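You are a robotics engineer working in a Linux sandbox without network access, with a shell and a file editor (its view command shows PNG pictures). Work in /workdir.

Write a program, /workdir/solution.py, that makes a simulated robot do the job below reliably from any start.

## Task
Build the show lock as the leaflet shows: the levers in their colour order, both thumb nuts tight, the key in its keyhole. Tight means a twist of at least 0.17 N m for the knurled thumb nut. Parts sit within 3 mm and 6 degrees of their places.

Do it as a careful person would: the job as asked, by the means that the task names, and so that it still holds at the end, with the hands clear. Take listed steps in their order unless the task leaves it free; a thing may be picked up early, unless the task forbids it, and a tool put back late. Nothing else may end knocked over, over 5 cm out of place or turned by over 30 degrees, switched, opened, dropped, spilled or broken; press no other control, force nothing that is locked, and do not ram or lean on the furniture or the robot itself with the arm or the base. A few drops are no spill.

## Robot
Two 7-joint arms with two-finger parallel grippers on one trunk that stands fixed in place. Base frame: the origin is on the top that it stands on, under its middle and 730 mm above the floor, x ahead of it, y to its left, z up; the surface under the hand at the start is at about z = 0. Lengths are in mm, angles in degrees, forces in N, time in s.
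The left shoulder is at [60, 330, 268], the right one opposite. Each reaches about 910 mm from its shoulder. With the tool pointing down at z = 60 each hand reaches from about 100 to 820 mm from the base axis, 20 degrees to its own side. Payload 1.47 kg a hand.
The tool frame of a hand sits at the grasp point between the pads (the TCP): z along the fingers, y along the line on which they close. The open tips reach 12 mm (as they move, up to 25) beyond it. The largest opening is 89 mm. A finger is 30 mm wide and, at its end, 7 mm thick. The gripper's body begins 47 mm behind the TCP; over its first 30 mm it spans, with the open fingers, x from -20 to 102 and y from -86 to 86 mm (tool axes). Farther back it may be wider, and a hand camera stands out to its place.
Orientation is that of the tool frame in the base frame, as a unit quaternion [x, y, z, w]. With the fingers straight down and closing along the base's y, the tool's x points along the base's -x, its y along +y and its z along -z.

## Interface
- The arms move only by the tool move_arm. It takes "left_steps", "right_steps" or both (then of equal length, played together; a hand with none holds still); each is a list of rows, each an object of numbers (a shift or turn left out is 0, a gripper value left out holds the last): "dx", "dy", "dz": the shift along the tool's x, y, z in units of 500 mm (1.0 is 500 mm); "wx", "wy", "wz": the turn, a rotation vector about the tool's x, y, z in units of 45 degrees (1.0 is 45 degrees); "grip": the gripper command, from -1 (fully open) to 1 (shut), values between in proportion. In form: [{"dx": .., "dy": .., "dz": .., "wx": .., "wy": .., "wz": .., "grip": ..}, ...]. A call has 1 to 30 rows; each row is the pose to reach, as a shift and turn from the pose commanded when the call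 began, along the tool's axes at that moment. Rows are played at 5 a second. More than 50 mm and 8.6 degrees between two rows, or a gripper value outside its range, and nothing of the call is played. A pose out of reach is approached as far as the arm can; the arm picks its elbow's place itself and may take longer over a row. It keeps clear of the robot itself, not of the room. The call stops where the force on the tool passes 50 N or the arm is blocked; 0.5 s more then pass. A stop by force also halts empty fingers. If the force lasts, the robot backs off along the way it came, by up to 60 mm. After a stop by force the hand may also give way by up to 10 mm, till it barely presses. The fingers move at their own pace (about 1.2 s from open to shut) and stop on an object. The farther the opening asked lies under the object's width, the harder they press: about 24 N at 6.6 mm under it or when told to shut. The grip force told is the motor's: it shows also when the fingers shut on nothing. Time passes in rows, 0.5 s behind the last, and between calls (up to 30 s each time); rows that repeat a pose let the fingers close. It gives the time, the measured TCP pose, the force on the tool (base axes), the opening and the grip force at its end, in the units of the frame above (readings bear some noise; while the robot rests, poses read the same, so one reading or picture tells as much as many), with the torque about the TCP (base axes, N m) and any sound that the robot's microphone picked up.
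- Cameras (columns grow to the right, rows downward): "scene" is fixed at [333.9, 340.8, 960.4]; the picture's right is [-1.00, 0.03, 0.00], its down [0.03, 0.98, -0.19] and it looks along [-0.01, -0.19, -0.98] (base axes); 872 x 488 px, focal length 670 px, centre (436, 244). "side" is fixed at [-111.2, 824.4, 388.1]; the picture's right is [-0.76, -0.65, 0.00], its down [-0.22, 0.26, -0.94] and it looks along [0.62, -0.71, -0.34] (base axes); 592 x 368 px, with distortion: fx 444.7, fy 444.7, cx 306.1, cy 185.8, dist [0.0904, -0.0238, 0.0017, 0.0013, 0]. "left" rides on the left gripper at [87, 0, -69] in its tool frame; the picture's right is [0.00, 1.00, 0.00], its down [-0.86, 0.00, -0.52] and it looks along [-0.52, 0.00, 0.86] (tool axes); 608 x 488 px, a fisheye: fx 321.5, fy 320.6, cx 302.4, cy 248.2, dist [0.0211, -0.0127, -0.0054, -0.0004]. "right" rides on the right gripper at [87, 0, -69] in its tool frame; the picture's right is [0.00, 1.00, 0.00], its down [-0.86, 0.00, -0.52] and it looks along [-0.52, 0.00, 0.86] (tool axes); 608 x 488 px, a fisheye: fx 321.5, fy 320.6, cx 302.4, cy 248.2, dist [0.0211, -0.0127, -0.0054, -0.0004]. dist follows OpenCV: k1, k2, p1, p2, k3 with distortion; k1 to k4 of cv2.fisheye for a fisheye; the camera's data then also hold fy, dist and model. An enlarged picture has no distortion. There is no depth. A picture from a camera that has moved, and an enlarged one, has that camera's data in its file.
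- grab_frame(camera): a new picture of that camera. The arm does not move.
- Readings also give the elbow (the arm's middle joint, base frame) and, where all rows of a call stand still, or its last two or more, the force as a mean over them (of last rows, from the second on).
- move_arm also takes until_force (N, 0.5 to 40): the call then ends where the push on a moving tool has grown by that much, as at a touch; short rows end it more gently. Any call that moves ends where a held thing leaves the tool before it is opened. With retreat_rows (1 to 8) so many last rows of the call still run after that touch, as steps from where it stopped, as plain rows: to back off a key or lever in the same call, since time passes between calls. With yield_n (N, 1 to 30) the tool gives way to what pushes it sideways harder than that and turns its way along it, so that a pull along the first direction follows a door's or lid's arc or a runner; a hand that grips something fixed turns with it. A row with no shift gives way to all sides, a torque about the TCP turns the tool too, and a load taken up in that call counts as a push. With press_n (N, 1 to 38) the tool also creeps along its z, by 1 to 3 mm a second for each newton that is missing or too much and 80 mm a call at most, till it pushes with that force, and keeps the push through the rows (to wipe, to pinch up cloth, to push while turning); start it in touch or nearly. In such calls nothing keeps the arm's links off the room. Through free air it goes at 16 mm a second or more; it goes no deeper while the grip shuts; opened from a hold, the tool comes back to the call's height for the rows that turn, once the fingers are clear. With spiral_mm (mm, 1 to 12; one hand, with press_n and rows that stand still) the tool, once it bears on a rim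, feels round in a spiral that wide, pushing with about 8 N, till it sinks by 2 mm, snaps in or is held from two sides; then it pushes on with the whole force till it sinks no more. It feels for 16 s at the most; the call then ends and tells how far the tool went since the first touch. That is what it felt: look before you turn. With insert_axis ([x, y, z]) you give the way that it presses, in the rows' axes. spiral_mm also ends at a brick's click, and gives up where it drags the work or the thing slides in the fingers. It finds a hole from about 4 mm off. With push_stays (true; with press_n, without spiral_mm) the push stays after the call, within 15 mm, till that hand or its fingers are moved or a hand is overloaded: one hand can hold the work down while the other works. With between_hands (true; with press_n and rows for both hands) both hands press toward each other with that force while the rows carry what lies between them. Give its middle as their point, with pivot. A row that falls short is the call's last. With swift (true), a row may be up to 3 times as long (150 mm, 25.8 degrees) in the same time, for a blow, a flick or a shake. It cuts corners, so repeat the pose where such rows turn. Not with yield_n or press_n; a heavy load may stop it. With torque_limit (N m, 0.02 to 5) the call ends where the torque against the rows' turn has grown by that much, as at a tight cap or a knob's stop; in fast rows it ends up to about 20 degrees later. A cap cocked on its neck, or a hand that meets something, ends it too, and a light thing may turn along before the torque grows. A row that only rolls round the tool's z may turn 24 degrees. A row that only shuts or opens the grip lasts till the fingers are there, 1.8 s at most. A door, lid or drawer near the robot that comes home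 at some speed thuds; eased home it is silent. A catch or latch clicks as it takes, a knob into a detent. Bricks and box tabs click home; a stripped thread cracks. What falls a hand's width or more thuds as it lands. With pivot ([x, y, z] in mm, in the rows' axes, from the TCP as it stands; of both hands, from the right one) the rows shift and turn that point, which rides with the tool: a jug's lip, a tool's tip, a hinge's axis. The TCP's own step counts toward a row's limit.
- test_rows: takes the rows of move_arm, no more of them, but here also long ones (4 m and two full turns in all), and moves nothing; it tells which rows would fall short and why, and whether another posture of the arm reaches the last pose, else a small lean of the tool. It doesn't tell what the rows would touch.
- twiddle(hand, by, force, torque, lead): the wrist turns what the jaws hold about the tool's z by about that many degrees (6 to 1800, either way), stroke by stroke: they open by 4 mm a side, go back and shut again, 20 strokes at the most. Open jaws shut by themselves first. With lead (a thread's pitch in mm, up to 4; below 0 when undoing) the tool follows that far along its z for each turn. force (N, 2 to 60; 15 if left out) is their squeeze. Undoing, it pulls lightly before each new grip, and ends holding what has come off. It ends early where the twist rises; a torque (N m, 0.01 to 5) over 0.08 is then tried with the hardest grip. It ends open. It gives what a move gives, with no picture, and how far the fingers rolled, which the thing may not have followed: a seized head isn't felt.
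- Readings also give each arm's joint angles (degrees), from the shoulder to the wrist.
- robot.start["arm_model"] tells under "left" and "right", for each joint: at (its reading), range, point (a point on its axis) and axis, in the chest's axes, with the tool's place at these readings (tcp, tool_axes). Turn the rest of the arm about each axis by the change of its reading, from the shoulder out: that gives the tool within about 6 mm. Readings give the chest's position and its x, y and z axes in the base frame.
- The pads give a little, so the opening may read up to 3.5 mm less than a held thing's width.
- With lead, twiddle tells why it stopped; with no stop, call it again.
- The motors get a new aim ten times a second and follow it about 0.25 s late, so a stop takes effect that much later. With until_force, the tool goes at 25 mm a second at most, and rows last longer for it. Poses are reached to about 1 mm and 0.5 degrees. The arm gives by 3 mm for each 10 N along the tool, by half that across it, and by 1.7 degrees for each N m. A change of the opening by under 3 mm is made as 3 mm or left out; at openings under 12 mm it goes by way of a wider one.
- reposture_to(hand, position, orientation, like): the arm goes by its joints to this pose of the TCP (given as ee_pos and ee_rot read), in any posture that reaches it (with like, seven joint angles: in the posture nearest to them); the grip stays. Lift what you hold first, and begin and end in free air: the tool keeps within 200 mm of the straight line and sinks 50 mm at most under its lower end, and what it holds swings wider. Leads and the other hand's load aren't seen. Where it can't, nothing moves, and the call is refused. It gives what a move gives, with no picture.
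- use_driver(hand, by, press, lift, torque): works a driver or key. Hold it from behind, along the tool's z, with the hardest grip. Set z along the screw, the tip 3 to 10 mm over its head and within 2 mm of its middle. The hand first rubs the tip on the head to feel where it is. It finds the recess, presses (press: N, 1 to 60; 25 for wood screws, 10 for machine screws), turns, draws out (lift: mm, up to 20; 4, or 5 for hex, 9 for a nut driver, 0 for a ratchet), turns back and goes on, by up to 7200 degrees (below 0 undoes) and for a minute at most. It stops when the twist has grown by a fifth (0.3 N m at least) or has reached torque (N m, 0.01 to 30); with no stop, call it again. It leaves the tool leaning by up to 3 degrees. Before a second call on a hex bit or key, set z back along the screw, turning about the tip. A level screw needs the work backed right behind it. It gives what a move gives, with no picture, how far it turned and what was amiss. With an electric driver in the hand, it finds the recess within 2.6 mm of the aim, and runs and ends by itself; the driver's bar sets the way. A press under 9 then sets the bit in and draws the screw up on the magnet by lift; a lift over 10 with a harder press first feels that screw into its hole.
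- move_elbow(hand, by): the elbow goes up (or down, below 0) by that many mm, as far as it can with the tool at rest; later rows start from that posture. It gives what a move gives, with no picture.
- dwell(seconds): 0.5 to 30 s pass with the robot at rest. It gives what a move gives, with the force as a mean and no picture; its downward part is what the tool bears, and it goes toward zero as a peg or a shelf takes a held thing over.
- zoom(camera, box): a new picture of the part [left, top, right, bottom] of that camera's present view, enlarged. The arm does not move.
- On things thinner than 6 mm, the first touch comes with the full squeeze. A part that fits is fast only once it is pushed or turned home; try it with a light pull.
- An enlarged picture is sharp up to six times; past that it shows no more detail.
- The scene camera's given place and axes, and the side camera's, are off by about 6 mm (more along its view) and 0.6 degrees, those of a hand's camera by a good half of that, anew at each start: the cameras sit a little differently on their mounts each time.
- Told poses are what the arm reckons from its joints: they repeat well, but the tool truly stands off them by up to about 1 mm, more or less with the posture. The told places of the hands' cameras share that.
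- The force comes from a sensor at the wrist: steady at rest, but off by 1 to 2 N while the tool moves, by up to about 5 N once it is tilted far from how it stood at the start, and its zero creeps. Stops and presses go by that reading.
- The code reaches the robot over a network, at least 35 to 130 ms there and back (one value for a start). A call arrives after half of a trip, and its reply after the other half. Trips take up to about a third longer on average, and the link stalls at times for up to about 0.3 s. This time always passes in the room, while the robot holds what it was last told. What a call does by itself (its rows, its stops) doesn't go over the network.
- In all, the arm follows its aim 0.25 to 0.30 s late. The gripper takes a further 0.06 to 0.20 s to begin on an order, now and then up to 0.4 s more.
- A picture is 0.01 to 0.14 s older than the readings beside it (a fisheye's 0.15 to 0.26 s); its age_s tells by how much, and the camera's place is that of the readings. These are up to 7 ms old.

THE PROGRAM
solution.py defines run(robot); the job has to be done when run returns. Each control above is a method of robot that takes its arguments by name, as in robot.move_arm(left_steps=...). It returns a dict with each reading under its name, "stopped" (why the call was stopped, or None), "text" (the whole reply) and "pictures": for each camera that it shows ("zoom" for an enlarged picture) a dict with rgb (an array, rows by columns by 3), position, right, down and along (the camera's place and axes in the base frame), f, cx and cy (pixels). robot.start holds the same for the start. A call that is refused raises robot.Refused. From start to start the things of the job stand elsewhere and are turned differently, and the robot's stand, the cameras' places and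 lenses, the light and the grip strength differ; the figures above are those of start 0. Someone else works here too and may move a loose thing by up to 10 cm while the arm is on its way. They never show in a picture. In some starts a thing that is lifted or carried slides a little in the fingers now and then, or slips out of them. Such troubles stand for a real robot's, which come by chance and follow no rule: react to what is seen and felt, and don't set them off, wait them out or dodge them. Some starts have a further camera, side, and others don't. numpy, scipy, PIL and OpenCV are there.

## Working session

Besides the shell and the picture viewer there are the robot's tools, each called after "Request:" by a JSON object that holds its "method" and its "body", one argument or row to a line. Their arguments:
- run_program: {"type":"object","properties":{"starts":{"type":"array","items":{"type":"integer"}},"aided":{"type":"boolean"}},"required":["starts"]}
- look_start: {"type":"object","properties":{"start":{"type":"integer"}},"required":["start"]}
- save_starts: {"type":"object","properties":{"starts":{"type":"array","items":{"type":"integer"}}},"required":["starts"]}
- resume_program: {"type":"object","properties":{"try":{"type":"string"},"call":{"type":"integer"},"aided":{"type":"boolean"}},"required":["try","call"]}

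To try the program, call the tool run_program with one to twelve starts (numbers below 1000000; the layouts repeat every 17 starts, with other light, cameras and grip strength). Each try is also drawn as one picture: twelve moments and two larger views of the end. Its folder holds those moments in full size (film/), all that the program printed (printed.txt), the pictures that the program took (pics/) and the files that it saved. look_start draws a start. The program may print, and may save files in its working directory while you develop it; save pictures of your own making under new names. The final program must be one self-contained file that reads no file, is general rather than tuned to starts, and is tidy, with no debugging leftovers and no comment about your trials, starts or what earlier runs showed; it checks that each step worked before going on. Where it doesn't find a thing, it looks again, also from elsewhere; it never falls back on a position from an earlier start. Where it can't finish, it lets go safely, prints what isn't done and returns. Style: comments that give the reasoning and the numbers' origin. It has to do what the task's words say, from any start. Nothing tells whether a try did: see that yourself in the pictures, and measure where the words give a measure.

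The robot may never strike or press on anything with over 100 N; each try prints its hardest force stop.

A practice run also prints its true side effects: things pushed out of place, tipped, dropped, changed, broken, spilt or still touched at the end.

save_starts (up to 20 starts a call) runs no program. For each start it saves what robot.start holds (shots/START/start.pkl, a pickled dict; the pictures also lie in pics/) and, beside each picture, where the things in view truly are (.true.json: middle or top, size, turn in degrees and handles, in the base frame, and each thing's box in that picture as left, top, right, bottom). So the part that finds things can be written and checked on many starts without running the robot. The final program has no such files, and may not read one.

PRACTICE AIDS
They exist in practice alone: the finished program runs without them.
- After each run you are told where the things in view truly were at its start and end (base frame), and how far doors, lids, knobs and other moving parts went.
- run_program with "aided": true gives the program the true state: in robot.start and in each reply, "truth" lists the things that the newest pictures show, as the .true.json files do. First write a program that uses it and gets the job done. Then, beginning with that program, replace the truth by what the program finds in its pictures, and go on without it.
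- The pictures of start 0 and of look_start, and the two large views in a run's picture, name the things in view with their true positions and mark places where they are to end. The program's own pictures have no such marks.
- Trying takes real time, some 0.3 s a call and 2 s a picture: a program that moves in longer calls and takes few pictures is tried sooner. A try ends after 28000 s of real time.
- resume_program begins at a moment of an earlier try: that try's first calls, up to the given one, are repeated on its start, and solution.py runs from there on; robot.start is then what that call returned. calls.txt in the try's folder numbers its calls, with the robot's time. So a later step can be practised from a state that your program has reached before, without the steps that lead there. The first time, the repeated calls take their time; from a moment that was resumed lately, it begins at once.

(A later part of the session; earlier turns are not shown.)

```bash
cd /workdir && cat src/70_build.py
```

```text
# ---------------------------------------------------------------------------------------
# Building
# ---------------------------------------------------------------------------------------

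TWIST = 0.2    # N m; a little more than the 0.17 asked for
ATTEMPTS = 30  # for each part; fewer if the same thing keeps going wrong
SETBACKS = 6   # in all


def misplacement(part, T):
    """How far (mm, degrees) a pose in the case is from the part's place."""
    centre = part.shape.centre
    spin = wrap(yaw_of(T) - yaw_of(part.seat), part.period) if part.period else 0
    return np.linalg.norm(apply(T, centre) - apply(part.seat, centre)), np.hypot(spin, lean_of(T))


def in_place(part, T):
    """The task allows 3 mm and 6 degrees; a quarter of that is left for errors of measuring."""
    distance, turn = misplacement(part, T)
    return distance < 2.25 and turn < 4.5 and lean_of(T) < 3


def on_its_way(part, T):
    """Whether a part at this pose in the case can be got home without lifting it again."""
    if part.shape is LATCH:
        return (np.abs(between(part.seat @ pose(8), T)) < (10, 2.5, 2.5, 8, 5, 5)).all()
    if part.shape is NUT:
        return lean_of(T) < 10 and (np.abs((T - part.seat)[:3, 3]) < (2.5, 2.5, 16)).all()
    if part.shape is LEVER:
        return (np.abs(between(part.seat @ pose(-21), T @ pose(-21))) < (2, 2, 1.5, 5, 5, 12)).all()
    return in_place(part, T)


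def narrowest(grip):
    """The pads give, so the opening may read up to 3.5 mm less than the part's width."""
    return max(grip.width - 4.5, 1)


class Builder(Planner):
    # --- handling

    def check_grip(self, arm, part, grip):
        if not narrowest(grip) < arm.gap < grip.width + 2.5:
            raise Trouble(f"the fingers do not hold the {part.name} as they should")

    def reach_down(self, arm, part, T):
        arm.move(T @ pose(z=-50))
        if arm.feel(T @ pose(z=-6), stride=5) > 3:
            raise Trouble(f"the fingers met something above the {part.name}")
        arm.settle(T)

    def come_to(self, part, plan):
        """Hovers by the part and measures it; False if the plan no longer holds."""
        arm, planned = plan.arm, part.pose
        self.use(arm)
        arm.set_gap(plan.gap)
        arm.travel(hover(planned @ plan.grip.pose))
        arm.rest()
        if not self.look_at_loose(arm, part):
            part.pose = None
            return False
        T = part.pose @ plan.grip.pose
        part.failed.append(T)
        return np.abs(between(planned, part.pose)).max() < 12 and self.can_work(arm, T, plan.gap)

    def take(self, part, plan):
        arm, grip, T = plan.arm, plan.grip, part.pose @ plan.grip.pose
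        part.fumbles += 1
        self.reach_down(arm, part, T)
        tips = apply(T, hand_points(grip.width))[:, 2].min() - part.shape.lowest(part.pose)
        if part.shape in (LEVER, KEY) and -1 < tips < 2:
            # So thin a part leaves no margin for the arm's own error: the tips feel for its bed.
            arm.set_gap(grip.width + SNUG)
            arm.feel(raised(arm.pose, -1.5 - tips), force=3, stride=0.7)
        arm.set_gap(0)
        held = grip._replace(pose=inv(part.pose) @ arm.pose)
        self.check_grip(arm, part, held)
        # A pinch may hide the part, but to be set down elsewhere it need not be measured.
        with suppress(*[Trouble] * (plan.target is None)):
            held = self.look_at_held(arm, part, held, lifted=False)
        self.held, part.last_seen, part.pose = held, apply(part.pose, part.shape.centre), None
        off, up, away = lift(arm.pose)
        arm.run(arm.line(off, 6) + arm.line(up, start=off) + arm.line(away, start=up))
        self.check_grip(arm, part, self.held)
        part.failed.pop()
        part.fumbles = 0

    def drag(self, part, goals):
        """Draws a part along under the shut fingers, whose rubber holds better than its bed."""
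        for goal in goals:
            if plan := self.plan_drag(part, goal):
                break
        else:
            part.pose = None
            raise Trouble(f"no arm can get at the {part.name}")
        arm, shift, part.fumbles = plan.arm, goal @ inv(part.pose), 0
        if self.come_to(part, plan):
            T = part.pose @ plan.grip.pose
            part.last_seen, part.pose = apply(goal, part.shape.centre), None
            arm.move(T @ pose(z=-50))
            arm.feel(T @ pose(z=2), stride=5)
            arm.play([arm.pose] * 3 + arm.line(shift @ arm.pose, 4), np.inf, press_n=4)
            self.withdraw(arm)

    def slide_case(self):
        """Gets the case away from the left foot, close to which neither arm works well."""
        plan, shift = self.plan_slide()
        if plan:
            arm = plan.arm
            arm.set_gap(plan.gap)
            arm.travel(hover(self.case.pose @ plan.grip.pose))
            arm.rest()
            self.measure_case(arm.look())
            self.reach_down(arm, self.case, self.case.pose @ plan.grip.pose)
            arm.set_gap(0)
            self.check_grip(arm, self.case, plan.grip)
            hold, self.case_slid = inv(arm.pose) @ self.case.pose, True
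            # It slides at about 11 N.
            arm.feel(pose(*shift) @ arm.pose, force=22, stride=4)
            self.note(self.case, arm.pose @ hold)
            arm.set_gap(plan.gap)
            self.withdraw(arm)
            arm.rest()
            self.measure_case(arm.look())
        self.case_slid = True

    def withdraw(self, arm):
        clear = arm.pose @ pose(z=-30)
        arm.run(arm.line(clear, 10) + arm.line(hover(arm.pose), start=clear))

    def let_go(self, arm):
        arm.set_gap(self.held.width + SNUG)
        self.held = None
        self.withdraw(arm)

    def put_down(self, arm, part):
        T, resting = self.free_place(arm, part)
        tool = T @ self.held.pose
        arm.travel(hover(tool))
        arm.move(raised(tool, 30))
        arm.feel(raised(tool, -1.5), stride=3)
        self.note(part, resting)
        self.let_go(arm)

    def measure(self, arm, part, slack):
        """Measures part and case from one spot, so that the camera's errors cancel.

        Low in the case less of the part shows, so there a change within slack counts as none.
        """
        arm.rest()
        self.check_grip(arm, part, self.held)
        seen, corners = self.look_at_held(arm, part, self.held), part.shape.corners
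        if np.abs(apply(self.held.pose @ inv(seen.pose), corners) - corners).max() > slack:
            self.held = seen
        slide = between(part.ending.grip.pose, self.held.pose)
        if part is not self.key and (np.abs(slide[[0, 2]]).max() > 4.5 or abs(slide[4]) > 8):
            raise Trouble(f"the {part.name} has slid too far in the fingers")
        self.measure_case(arm.look(), [(part.shape, arm.pose @ inv(self.held.pose))])

    def insert(self, arm, part, target):
        """Lowers the held part into the case until it is down at its place."""
        def tool(height):
            return self.case.pose @ raised(target, height) @ self.held.pose

        def height():
            return (arm.pose - tool(0))[2, 3]

        above = part.entry - target[2, 3]
        arm.travel(tool(max(above + 45, CARRY - 20 - tool(0)[2, 3])))
        self.measure(arm, part, 0)
        arm.move(tool(above + 15))
        arm.feel(tool(above), stride=4)
        # Fingers that reach below a lever must stop short of the next; it drops the rest.
        end = max(-1.5, 0.5 - apply(self.held.pose, hand_points(self.held.width))[:, 2].min())
        down = max(0, end) + part.snag / 2 + 0.3
        if part.shape is NUT:
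            # It slips 5 mm onto its stud before the thread begins.
            end, down = STUD_TOP - 8 - target[2, 3], STUD_TOP - 2 - target[2, 3]
        # Bevels need a firmer push, but that would turn a long part in the fingers.
        push = 10 if part.shape.radius < 25 else 4
        part.failed.append(tool(0))
        # The camera looks along the tool's x, and so judges that direction worst.
        for attempt, (dx, dy) in enumerate(((0, 0), (0, 0), (1, 0), (-1, 0), (0, 1), (0, -1))):
            self.measure(arm, part, 0.3 if attempt else 1.0)
            arm.settle(pose(*tool(0)[:3, :2] @ (dx, dy)) @ tool(above))
            for force in (4, push, push):
                before = height()
                arm.feel(raised(arm.pose, end - before), force)
                self.check_grip(arm, part, self.held)
                if not end + 2.5 < height() < before - 0.5:
                    break
            if height() < down:
                part.failed.pop()
                return
            arm.move(raised(arm.pose, above - height()), 8)
        raise Trouble(f"the {part.name} does not go in")

    def push_latch(self, arm, part):
        """Slides the latch home with the edge of the shut fingers."""
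        start, home = (self.case.pose @ part.seat @ pushing(part.ending.grip, out)
                       for out in (LATCH_OUT + 5, 0))
        arm.set_gap(0)
        arm.travel(hover(start))
        self.reach_down(arm, part, start)
        arm.feel(home, force=8)
        part.pose = part.seat
        arm.move(start, 10)
        self.withdraw(arm)

    def comb(self, arm, part):
        """Lines up all the levers on the pivot, by closing the fingers to just over their width."""
        def tool():
            T = self.case.pose @ part.seat @ part.ending.grip.pose
            return raised(T, FLOOR + 3.5 + tip_reach(31) - T[2, 3])

        # 39 mm is all that fits beside the latch. It takes in levers up to 5 degrees out.
        arm.set_gap(39)
        arm.travel(hover(tool()))
        arm.rest()
        self.measure_case(arm.look())
        arm.settle(raised(tool(), RIM - FLOOR))
        arm.feel(raised(arm.pose, FLOOR - RIM), force=3)
        arm.set_gap(31.5)
        arm.set_gap(37)
        part.pose, self.stirred = part.seat, False
        self.withdraw(arm)

    def steady(self, arm):
        """Just let go, the key would rock and might stay leaning toward its bit.

        Fingers that stand 0.7 mm clear of its bow bring it to rest upright.
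        """
        self.held = None
        arm.set_gap(31)
        arm.set_gap(27)
        arm.call("dwell", seconds=1.5)
        arm.set_gap(36)
        self.withdraw(arm)

    def tighten(self, arm, part):
        """Runs the nut down its stud, some six turns, until the wrist feels the twist."""
        def twiddle(by, torque):
            return arm.call("twiddle", hand=arm.side, by=by, torque=torque, lead=1.0)["stopped"]

        if not self.held:
            # The nut is on its stud already, so the fingers only have to get round it again.
            arm.set_gap(part.ending.grip.width + 1.5 * SLACK)
            arm.travel(hover(self.where(part) @ part.ending.grip.pose))
            arm.rest()
            self.measure_case(arm.look())
            self.reach_down(arm, part, self.where(part) @ part.ending.grip.pose)
        self.held = None
        for _ in range(6):
            if stopped := twiddle(1800, TWIST):
                break
        if not any(words in (stopped or "") for words in ("torque asked", "too hard")):
            raise Trouble(f"the nut did not get tight ({stopped})")
        # The wrist's reading chatters by about as much as is asked for. One more stroke, up to
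        # twice the twist or until the pads slip on the knurl, leaves no doubt.
        twiddle(150, 2 * TWIST)
        self.withdraw(arm)

    # --- the steps of the leaflet

    def bring(self, part):
        """Takes the part into the case, or at least to a better place on the table."""
        if part.pose is None:
            self.find(part)
        T = inv(self.case.pose) @ part.pose
        if part.ending and on_its_way(part, T):
            if part.shape is LEVER and misplacement(part, T)[1] > 5:
                return self.drag(part, [self.case.pose @ part.seat])
            part.pose, part.seated = T, True
            return self.use(part.ending.arm)
        if part.shape is COVER and np.linalg.norm(T[:2, 3]) > 100:
            self.audit()
        try:
            plan = self.plan(part) if part.fumbles < 3 else None
        except OutOfReach:
            if self.case_slid or any(p.shape is COVER for p in self.done):
                raise
            return self.slide_case()
        if plan is None:
            return self.drag(part, self.ways_out(part))
        if not self.come_to(part, plan):
            return
        self.take(part, plan)
        if plan.target is None:
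            return self.put_down(plan.arm, part)
        self.insert(plan.arm, part, plan.target)
        part.pose, part.seated = plan.target, True
        if part is self.key:
            self.steady(plan.arm)
        elif part.shape is not NUT:
            self.let_go(plan.arm)

    def inspect(self, part):
        """Where the part is in the case, if it can be seen. Bad news has to be seen twice."""
        arm, seen = self.active, None
        arm.rest()
        for _ in chain([None], self.look_round(apply(self.where(part), part.shape.centre), 200)):
            self.measure_case(arm.look())
            found = self.look_at_seated(arm, part)
            if found is not None and (in_place(part, found) or seen is not None):
                return found
            seen = seen if found is None else found
        return seen

    def verify(self, part):
        """Whether the part is seen to be in its place."""
        seen = self.inspect(part)
        if seen is not None and in_place(part, seen):
            part.pose = seen
            return True
        part.last_seen = apply(self.where(part), part.shape.centre)
        # A nut that stands too high is turned further, and a key that leans is put in afresh.
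        if seen is not None and part is self.key:
            part.pose, part.seated = self.case.pose @ seen, False
        elif seen is None or part.shape is not NUT:
            part.pose, part.seated = None, False
        return False

    def audit(self):
        """Whatever fell into the case or was drawn out of it may have upset the parts on top."""
        if self.stirred:
            self.use(self.levers[-1].ending.arm)
            self.comb(self.active, self.levers[-1])
        next(self.look_round(apply(self.case.pose, CASE.centre), 220), None)
        for part in self.done:
            if part.shape is not BOLT and part not in self.levers[:-1] and not self.verify(part):
                self.done.remove(part)
                raise Setback(f"the {part.name} is no longer in its place")

    def install(self, part):
        """One attempt at a part; True once it is seen to be in its place."""
        if not part.seated:
            self.bring(part)
        if not part.seated:
            return False
        if part.shape is LATCH:
            self.push_latch(self.active, part)
        if part.shape is NUT:
            self.tighten(self.active, part)
        # The last lever hides the others, which may have been turned a little meanwhile.
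        if part.shape is LEVER and (part is self.levers[-1] or misplacement(part, part.pose)[1] > 2):
            self.comb(self.active, part)
        if not self.verify(part):
            raise Trouble(f"the {part.name} is not to be seen in its place")
        return True

    def back_off(self, part):
        """Gets the hand up, whatever has happened. It only opens if that drops nothing."""
        arm = self.active
        arm.call("dwell", seconds=1.0)
        # Down in the case, fingers that have lost their part may have shut on another.
        low = apply(arm.pose, hand_points(0))[:, 2].min() < STUD_TOP
        if self.held and arm.gap <= (narrowest(self.held) if low else 1):
            part.last_seen = apply(arm.pose @ inv(self.held.pose), part.shape.centre)
            self.held, part.pose, part.seated = None, None, False
        if not self.held and arm.readings[arm.side + "_grip_force"] > 1:
            arm.set_gap(arm.gap + SNUG)
        # Close to the robot's own body, a leaning hand may only get out along its fingers.
        for back in (0, 40):
            T = arm.pose @ pose(z=-back)
            with suppress(Trouble):
                if arm.pose[2, 3] < CARRY - 20:
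                    arm.run(arm.line(T, 15) + arm.line(raised(T, CARRY - T[2, 3]), 15, T))

    def recover(self, part):
        """Ends with the case found and the hands empty."""
        self.stirred = True
        self.back_off(part)
        if self.case_lost:
            self.find_case()
        if self.held:
            self.put_down(self.active, part)

    def persist(self, action, part):
        """Tries until the action succeeds, starting afresh after any trouble."""
        self.current, troubles, troubled = part, Counter(), False
        for _ in range(ATTEMPTS):
            try:
                if troubled:
                    self.recover(part)
                troubled = False
                if action(part):
                    return
            except Trouble as trouble:
                troubled = True
                troubles[str(trouble)] += 1
                if troubles[str(trouble)] > ATTEMPTS / 5:
                    raise
                print(f"Another attempt is needed: {trouble}.")
        raise Trouble(f"{ATTEMPTS} attempts at the {part.name} have failed")

    def get_bearings(self, case):
        if case.pose is None:
            self.survey([case], 1)
        if case.pose is None:
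            raise Trouble("the case is nowhere to be seen")
        self.use(self.left)
        self.survey([self.block, *self.parts[:-1]], 6)
        # The empty case shows the most edges, so the other camera is calibrated now as well.
        self.use(self.right)
        return True

    def make_room(self, case):
        # With its middle nearer than this, the case's nearest places are at the arms' limits.
        if not self.case_slid and np.linalg.norm(case.pose[:2, 3] - self.left.shoulder[:2]) < 230:
            self.slide_case()
        return True

    def assemble(self):
        for _ in range(SETBACKS):
            try:
                for part in self.parts:
                    if part not in self.done:
                        self.persist(self.install, part)
                        self.done.append(part)
                return
            except Setback as setback:
                print(f"A step has to be done again: {setback}.")
        raise Trouble("the parts do not stay in their places")

    def stand_down(self):
        """Sets down whatever is still held, if need be just where it is, and clears the hands."""
        arm = self.active
        with suppress(Trouble):
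            self.recover(self.current)
        with suppress(Trouble):
            if self.held:
                arm.feel(raised(arm.pose, -arm.pose[2, 3]), stride=5)
                self.let_go(arm)
        with suppress(Trouble):
            self.park(self.active)


def run(robot):
    builder = Builder(robot)
    try:
        builder.persist(builder.get_bearings, builder.case)
        builder.persist(builder.make_room, builder.case)
        builder.assemble()
        print("The lock is built.")
    except Trouble as trouble:
        missing = ", ".join(part.name for part in builder.parts if part not in builder.done)
        print(f"Giving up: {trouble}. Not done: {missing}.")
    builder.stand_down()
```

```bash
cd /workdir && cat src/60_bench.py
```

```text
# ---------------------------------------------------------------------------------------
# Finding things
# ---------------------------------------------------------------------------------------

# Spots that the left camera looks down on, with the wrist's twist. The first six cover the
# table; the others show it again from other sides.
LOOKOUTS = [(300, 180, 135), (270, 400, 135), (470, 370, 135), (470, 140, 135), (430, -70, 90),
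            (250, -40, 135), (250, 130, -120), (350, -120, -90), (430, 120, -120),
            (420, 330, -120), (290, 340, -120), (330, 230, 90)]
SURE = 0.68    # wrong shapes and wrong turns score under 0.6, right ones over 0.75
LIKELY = 0.55  # enough for a thing that is expected just there


class Bench:
    """Knows where everything is, and looks again when it does not."""

    def __init__(self, robot):
        readings = dict(robot.start)
        # The arms' feet, and the camera's post between them.
        self.map = TableMap([(robot.start["arm_model"][side]["point"][0][:2], 62)
                             for side in ("left", "right")] + [((0, 0), 52)])
        self.arms = [Arm(robot, side, readings, self.map) for side in ("left", "right")]
        self.left, self.right = self.arms
        self.active = self.right
        # The case can be held by a wall, above the latch and between the other parts.
        self.case = Part("case", CASE, "black", (7000, 19000), grips=[
            *grips(30, -44.5, RIM - 11, 3, [0, 180]), *grips(-25, -44.5, RIM - 11, 3, [0, 180]),
            *grips(-10, 44.5, RIM - 11, 3, [0, 180]), *grips(-62.5, -3, RIM - 11, 3, [90, 270])])
        self.block = Part("key's block", BLOCK, "wood", (1200, 3800))
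        self.parts = parts_in_order()
        self.key, self.levers = self.parts[-1], [p for p in self.parts if p.shape is LEVER]
        self.ribs = {}
        self.held = None  # the grip on the part in the active hand
        self.case_lost = self.case_slid = False
        self.stirred = False  # something has gone wrong since the levers were lined up
        self.current, self.done = self.case, []
        self.chance = np.random.default_rng(0)

    # --- what is known

    def where(self, part):
        return self.case.pose @ part.pose if part.seated else part.pose

    def things(self, but=None):
        """Shapes and poses of all that is known."""
        return [(p.shape, self.where(p)) for p in [self.case, self.block, *self.parts]
                if p is not but and p.pose is not None]

    def hiders(self, but=None):
        """Those that hide what is behind them; the cover is clear."""
        return [(shape, T) for shape, T in self.things(but) if shape is not COVER]

    def ribs_and_things(self, but=None):
        return self.things(but) + [(RIB, T) for T in self.ribs.values()]

    def surroundings(self, but=None):
        """Those that are not part of the lock."""
        return [(shape, T) for shape, T in self.ribs_and_things(but)
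                if np.linalg.norm((T - self.case.pose)[:2, 3]) > 70]

    def note(self, part, T):
        if part.flips and T[2, 2] < -0.5:
            T = T @ pose(z=2 * part.shape.centre[2], pitch=180)
        part.pose, part.last_seen = T, apply(T, part.shape.centre)
        if part.shape is LEVER and abs(T[2, 3] - 18) < 1 and lean_of(T) < 2:
            self.ribs.setdefault(part, raised(T, -T[2, 3]))

    # --- the arms

    def park(self, arm):
        if arm is self.left:
            # Its shoulder bulges to one side; swung round, it lets the right hand near its foot.
            arm.retire(55, swung=True)
        else:
            arm.retire(-25)

    def use(self, arm):
        """One arm works at a time; the other waits off to its side."""
        if arm is not self.active:
            self.park(self.active)
            self.active = arm
        if not self.held:
            arm.unwind()
        if not arm.calibrated and self.case.pose is not None:
            self.calibrate(arm)

    def calibrate(self, arm):
        """Finds the camera's true place: only from there does the case seem to keep still."""
        told, seen = [], []
        # Were the case always in mid-picture, its turn could not be told from the camera's.
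        for twist, dx, dy in ((140, 50, 0), (70, 0, 50), (0, 50, -50), (-70, 0, -50), (-140, 50, 50)):
            spots = [(self.case.pose[:3, 3] + [side * dx, side * dy, 30], 250, twist, tilt)
                     for tilt, side in ((-10, 1), (-10, -1), (-28, 1), (10, -1))]
            if any(arm.aim(*spot) for spot in spots):
                view = arm.look_closely(apply(self.case.pose, CASE.corners), 14)
                # The camera is off most along its view, which makes the case seem higher or lower.
                starts = [search(CASE, view, [self.case.pose @ pose(z=z, yaw=a) for a in (-2, 0, 2)], 20)[0]
                          for z in range(-18, 19, 3)]
                found = self.fit_case(starts, view, (20, 20, 20, 2, 2, 5))
                if found.score > SURE:
                    told.append(view.told)
                    seen.append(inv(view.pose) @ found.pose)

        def misfit(v):
            # A degree counts as 2 mm. The last terms: the case stands on the table, and the
            # camera is within some 4 mm and 0.4 degrees of its told place.
            fix, case = step(v[:6]), self.case.pose @ step(v[6:])
            return np.concatenate([between(case, T @ fix @ S) * [1, 1, 1, 2, 2, 2]
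                                   for T, S in zip(told, seen)]
                                  + [[0.3 * case[2, 3]], 0.04 * v[:3], 0.4 * v[3:6]])

        while len(told) >= 3:
            solved = least_squares(misfit, np.zeros(12))
            errors = np.abs(solved.fun[:6 * len(told)])
            if errors.max() < 1.2:
                arm.fix, arm.calibrated = step(solved.x[:6]), True
                return self.note(self.case, self.case.pose @ step(solved.x[6:]))
            del told[errors.argmax() // 6], seen[errors.argmax() // 6]
        raise self.lose_case(f"the {arm.side} camera could not be calibrated on the case")

    # --- searching

    def scan(self, arm, wanted):
        """Looks for the wanted things, upright, from where the arm is."""
        view = arm.look()
        if arm.calibrated:
            self.map.add(view)
        for part in wanted:
            for spot in patches(view, part):
                taken = any(np.linalg.norm(apply(T, shape.centre)[:2] - spot[:2]) < 14
                            for shape, T in self.things() if shape not in (CASE, COVER))
                if part.pose is None and not taken:
                    close = arm.look_closely(spot[None], 1.25 * part.shape.radius + 10)
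                    found = recognise(part, close, spot)
                    if found.score > SURE:
                        self.note(part, found.pose)

    def tour(self, lookouts):
        """Takes the left camera over one spot after another."""
        for x, y, twist in lookouts:
            self.use(self.left)
            if self.left.aim(np.array([x, y, 0.0]), 380, twist, -28):
                yield

    def look_round(self, point, distance, apart_from=None):
        """Takes the camera to one side of the point after another, never twice to the same spot."""
        arm = self.active
        for twist in sorted((130, 50, 0, -50, -130), key=lambda t: abs(t - arm.polar(arm.pose)[3])):
            twist += self.chance.uniform(-15, 15)
            tilts = (-20, 0, -35, 20) if apart_from is None else (-5, -20, 20)
            if any(arm.aim(point, distance, twist, tilt, apart_from) for tilt in tilts):
                yield

    def survey(self, wanted, at_least):
        for n, _ in enumerate(self.tour(LOOKOUTS), 1):
            self.scan(self.left, [p for p in wanted if p.pose is None])
            if n >= at_least and all(p.pose is not None for p in wanted):
                break
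        for shape, T in self.ribs_and_things():
            self.map.explain(shape, T)

    def find(self, part):
        """Looks for a thing that is not where it was: first about there, then everywhere."""
        part.pose = None
        if part is self.key and self.find_key_in_block():
            return
        last = np.r_[LOOKOUTS[0][:2], 0] if part.last_seen is None else part.last_seen * [1, 1, 0]
        lookouts = sorted(LOOKOUTS, key=lambda spot: np.linalg.norm(spot[:2] - last[:2]))
        for n, _ in enumerate(chain(self.look_round(last, 300), self.tour(lookouts))):
            if self.hunt(part, last, thorough=n > 0):
                return self.review_neighbours(part)
        raise Trouble(f"the {part.name} is nowhere to be seen")

    def hunt(self, part, last, thorough):
        """Looks for a part that may have fallen, from where the arm is."""
        arm, wide = self.active, self.active.look()
        self.review_case(wide)
        known, guesses = self.ribs_and_things(part), []
        lookalikes = [(p.shape, self.where(p)) for p in self.parts
                      if p.colour == part.colour and p.pose is not None]
        spots, mat = patches(wide, part, lookalikes, fallen=True), mat_colour(wide.image)
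        # The case's board can pass for copper or brass, so patches on it get a turn of their own.
        spots = sorted(spots, key=lambda spot: np.linalg.norm(spot - last))
        on_case = CASE.contains(apply(inv(self.case.pose), np.reshape(spots, (-1, 3))) * [1, 1, 0] + UP)
        spots = [*islice(compress(spots, ~on_case), 3), *islice(compress(spots, on_case), 2)]
        if part.shape in (COVER, KEY) and np.linalg.norm(last - self.case.pose[:3, 3]) < 90:
            # If these drop into their places, the one's colour is lost and the other stands on end.
            T = self.case.pose @ part.seat
            view = arm.look_closely(apply(T, part.shape.corners), 10)
            shape = view.model(part.shape, T)
            starts = search(shape, view, [T @ pose(yaw=a) for a in range(-12, 13, 3)], 8, 3)
            guesses.append((best_fit(shape, starts, [view], [5] * 6, 2.5, self.hiders(part)), view))
            spots.append(apply(T, part.shape.centre))
        elif thorough and part.shape is not LEVER and np.linalg.norm(arm.pose[:2, 3] - last[:2]) < 200:
            # On another part of its own colour it makes no patch.
            spots.append(last + [0, 0, FLOOR])
        for spot in spots:
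            view = heed_colour(arm.look_closely(spot[None], 1.6 * part.shape.radius + 14), part, mat, spot)
            found = recognise_fallen(part, view, spot, known, level=True)
            if found.score < SURE + 0.1 and thorough and np.linalg.norm(spot - last) < 120:
                found = max(found, recognise_fallen(part, view, spot, known, level=False),
                            key=lambda f: f.score)
            guesses.append((found, view))
        return any(found.score > LIKELY and self.confirm(part, found.pose, view, mat)
                   for found, view in sorted(guesses, key=lambda guess: -guess[0].score))

    def confirm(self, part, T, first, mat):
        """One picture tells the ray on which a part lies, a second from aside how far along."""
        arm, shape, centre = self.active, part.shape, apply(T, part.shape.centre)
        if any(p is not part and p.shape is shape and p.pose is not None and shape is not LEVER
               and np.linalg.norm(apply(self.where(p), shape.centre) - centre) < 12 for p in self.parts):
            return False
        # Turned over about its length, a lying part may look much the same.
        turn = (180 * (lean_of(T) > 45), 0, 0) if shape is KEY else (0, 0, 180)
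        over = T @ pose(*shape.centre, *turn) @ pose(*-shape.centre)
        starts = [U for V in (T, over) for U in first.nearer_and_farther(shape, V, range(-24, 25, 3))]
        for _ in islice(self.look_round(centre, 200, first.eye), 3):
            second = arm.look_closely(np.vstack([apply(U, shape.corners) for U in starts]), 5)
            options = [first, heed_colour(second, part, mat, centre)], [9] * 6, 2.5, self.hiders(part)
            T, score = best_fit(shape.whole, starts, *options)
            # A flat thing tipped one way looks much as if tipped the other; most lie at rest.
            at_rest = fit(shape.whole, shape.laid(T, shape.settles(-T[2, :3])), *options)
            if at_rest.score > score - 0.05:
                T, score = at_rest
            # A shape that has only latched on to the edges of another thing is sunk in that thing.
            core = apply(T, shape.whole.points - 1.5 * shape.whole.outward)
            sunk = max(other.contains(apply(inv(U), core)).mean() for other, U in self.things(part))
            if score > SURE and sunk < 0.25:
                self.note(part, shape.settled(T))
                self.review_case(arm.look())
                return True
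        return False

    def lose_case(self, why):
        self.case_lost = True
        return Trouble(why)

    def find_case(self):
        """With parts in it the case's colour is no guide, but it cannot have gone far."""
        arm, (x, y), yaw = self.active, self.case.pose[:2, 3], yaw_of(self.case.pose)
        for _ in self.look_round(np.array([x, y, 0]), 340):
            view, starts = arm.look(), []
            for dx, dy in product((-75, 0, 75), repeat=2):
                poses = [pose(x + dx, y + dy, 0, yaw + a) for a in np.arange(-80, 81, 2.5)]
                starts += search(CASE, view, poses, 40, 2)
            found = max((self.fit_case([T], view, (9, 9, 5, 0.5, 0.5, 5)) for T in starts),
                        key=lambda f: f.score)
            if found.score > SURE:
                self.case_lost = False
                return self.note(self.case, found.pose)
        raise Trouble("the case is nowhere to be seen")

    def find_key_in_block(self):
        """That is where it waits, and where it falls back to if it slips early."""
        for _ in range(2):
            if self.block.pose is None:
                self.find(self.block)
            for _ in islice(self.look_round(apply(self.block.pose, KEY.centre), 230), 3):
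                if self.look_at_key(self.active):
                    return True
            if self.look_at_loose(self.active, self.block):
                return False
            self.block.pose = None
        return False

    # --- measuring

    def look_at_key(self, arm):
        """Measures the key in its block, which shows its turn better than it does itself."""
        corners = np.vstack([BLOCK.corners, apply(KEY_IN_BLOCK, KEY.corners)])
        view = arm.look_closely(apply(self.block.pose, corners), 8)
        if not self.measure_loose(self.block, view):
            return False
        T = self.block.pose @ KEY_IN_BLOCK
        found = fit(view.model(KEY, T), T, [view], (1, 1, 1, 2, 2, 5), 2.5, self.hiders(self.key))
        if found.score > LIKELY:
            self.note(self.key, T)
        return found.score > LIKELY

    def look_at_loose(self, arm, part):
        """Measures a loose part from close by; False if it has gone."""
        if part is self.key and self.block.pose is not None and np.allclose(
                part.pose, self.block.pose @ KEY_IN_BLOCK):
            return self.look_at_key(arm)
        return self.measure_loose(part, arm.look_closely(apply(part.pose, part.shape.corners), 10))

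    def measure_loose(self, part, view):
        T, shape = part.pose, view.model(part.shape, part.pose)
        middle = pose(*apply(T, shape.centre))
        turned = [middle @ pose(yaw=a) @ inv(middle) @ T for a in (-3, 0, 3)]
        found = best_fit(shape, [T] + search(shape, view, turned, 8, 2), [view],
                         lying_freedom(part.shape), 2.5, self.hiders(part))
        if found.score > LIKELY + 0.05:
            self.note(part, found.pose)
        return found.score > LIKELY + 0.05

    def fit_case(self, starts, view, freedom, held=()):
        # The cover's own edges would be taken for those of the walls below it.
        contents = [(p.shape, starts[0] @ p.pose) for p in self.parts if p.seated]
        return best_fit(CASE, starts, [view], freedom, 2, contents + list(held))

    def review_case(self, view):
        """Whatever falls on the case or is dragged over it may shift it."""
        if angle(view.pose[:3, 2], self.case.pose[:3, 3] - view.eye) < 30:
            with suppress(Trouble):
                self.measure_case(view)

    def review_neighbours(self, part):
        """The same goes for loose parts. One that is not seen may only be hidden."""
        for other in self.parts:
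            T = other.pose
            near = T is not None and np.linalg.norm(other.last_seen - part.last_seen) < 70
            if near and other is not part and not other.seated:
                if not self.look_at_loose(self.active, other):
                    other.pose = None
                    self.scan(self.active, [other])
                    other.pose = T if other.pose is None else other.pose

    def measure_case(self, view, held=()):
        freedom = 3, 3, 0.15, 0.1, 0.1, 2
        T = pose(*self.case.pose[:2, 3], 0, yaw_of(self.case.pose))
        found = self.fit_case([T], view, freedom, held)
        if found.score < SURE:
            starts = search(CASE, view, [T @ pose(yaw=a) for a in range(-8, 9, 2)], 15, 3)
            found = self.fit_case([found.pose] + starts, view, freedom, held)
        if found.score < LIKELY:
            raise self.lose_case("the case is not where it was")
        self.case_lost = False
        self.note(self.case, found.pose)

    def look_at_seated(self, arm, part):
        """The part's pose in the case, or None if it is not about where it is expected."""
        T = self.where(part)
        view = arm.look_closely(apply(T, part.shape.corners), 8)
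        shape = view.model(part.shape, T)
        starts, freedom, pivot = [T], (2, 2, 0.5, 0.5, 0.5, 3), None
        if part.shape is NUT:
            # It can only be higher or lower on its stud.
            freedom = 0.3, 0.3, 4, 0.5, 0.5, 1
        if part is self.key:
            # It can only lean, about a point halfway between its foot and its hole in the cover.
            freedom, pivot = (0.4, 0.4, 0.1, 3, 3, 3), pose(z=14)
            starts = [T @ pivot @ pose(roll=a, pitch=b) @ inv(pivot)
                      for a, b in product((0, 3, 6, -3), (0, 3, -3))]
        options = [view], freedom, 2, self.hiders(part), pivot
        found = best_fit(shape, starts, *options)
        if found.score < SURE:
            starts = search(shape, view, [T @ pose(yaw=a) for a in range(-12, 13, 3)], 8, 3)
            found = best_fit(shape, [found.pose] + starts, *options)
        if part.shape in (FOLLOWER, SLEEVE):
            # Most of their edges are round, and fit however they are turned.
            turned = best_fit(shape, [found.pose @ pose(yaw=a) for a in range(10, part.period, 10)], *options)
            found = turned if turned.score > found.score + 0.05 else found
        return inv(self.case.pose) @ found.pose if found.score > LIKELY else None

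    def look_at_held(self, arm, part, grip, lifted=True):
        """The grip as it really is; the pads fix three of its six freedoms.

        One picture hardly tells x from z. Before the lift z is known, as the part still lies
        there; after it, what changes is that the part sinks or swings.
        """
        T = arm.pose @ inv(grip.pose)
        # The taller it is, the farther its foot can swing.
        view = arm.look_closely(apply(T, part.shape.corners), 6 + part.shape.high[2] / 10)
        shape, pads = view.model(part.shape, T), grip.pose @ pose(z=tip_reach(grip.width) - 6)
        spin = 6 if part.shape.radius < 20 or part.shape is COVER else 0.7
        starts, roll = [T], 0.5
        if part is self.key:
            # Its round bow can also roll between the pads, and then looks just the same.
            starts, roll = [T @ BOW @ pose(roll=a) @ inv(BOW) for a in range(-12, 13, 3)], 3
        freedom = (0.2, 0.4, 2, roll, 1.5, spin) if lifted else (2, 0.5, 0.3, roll + 0.2, 0.5, spin)
        options = dict(others=self.hiders(part), axes=pads)
        found = best_fit(shape, starts, [view], freedom, 2, **options)
        if found.score < SURE or np.abs(between(T @ pads, found.pose @ pads))[:3].max() > 1.5:
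            slides = product((-3, 0, 3), (0, 3, 6) if lifted else (0,), (-20, -10, 0, 10, 20))
            slid = [U @ pads @ pose(x, 0, z, pitch=pitch) @ inv(pads)
                    for x, z, pitch in slides for U in starts[::2]]
            other = best_fit(shape, slid, [view], (1, 0.5, 5 if lifted else 0.3, roll, 8, spin),
                             **options)
            found = other if other.score > found.score + 0.08 else found
        if found.score < 0.45:
            raise Trouble(f"the {part.name} is not in the fingers as it should be")
        return grip._replace(pose=inv(found.pose) @ arm.pose)
```

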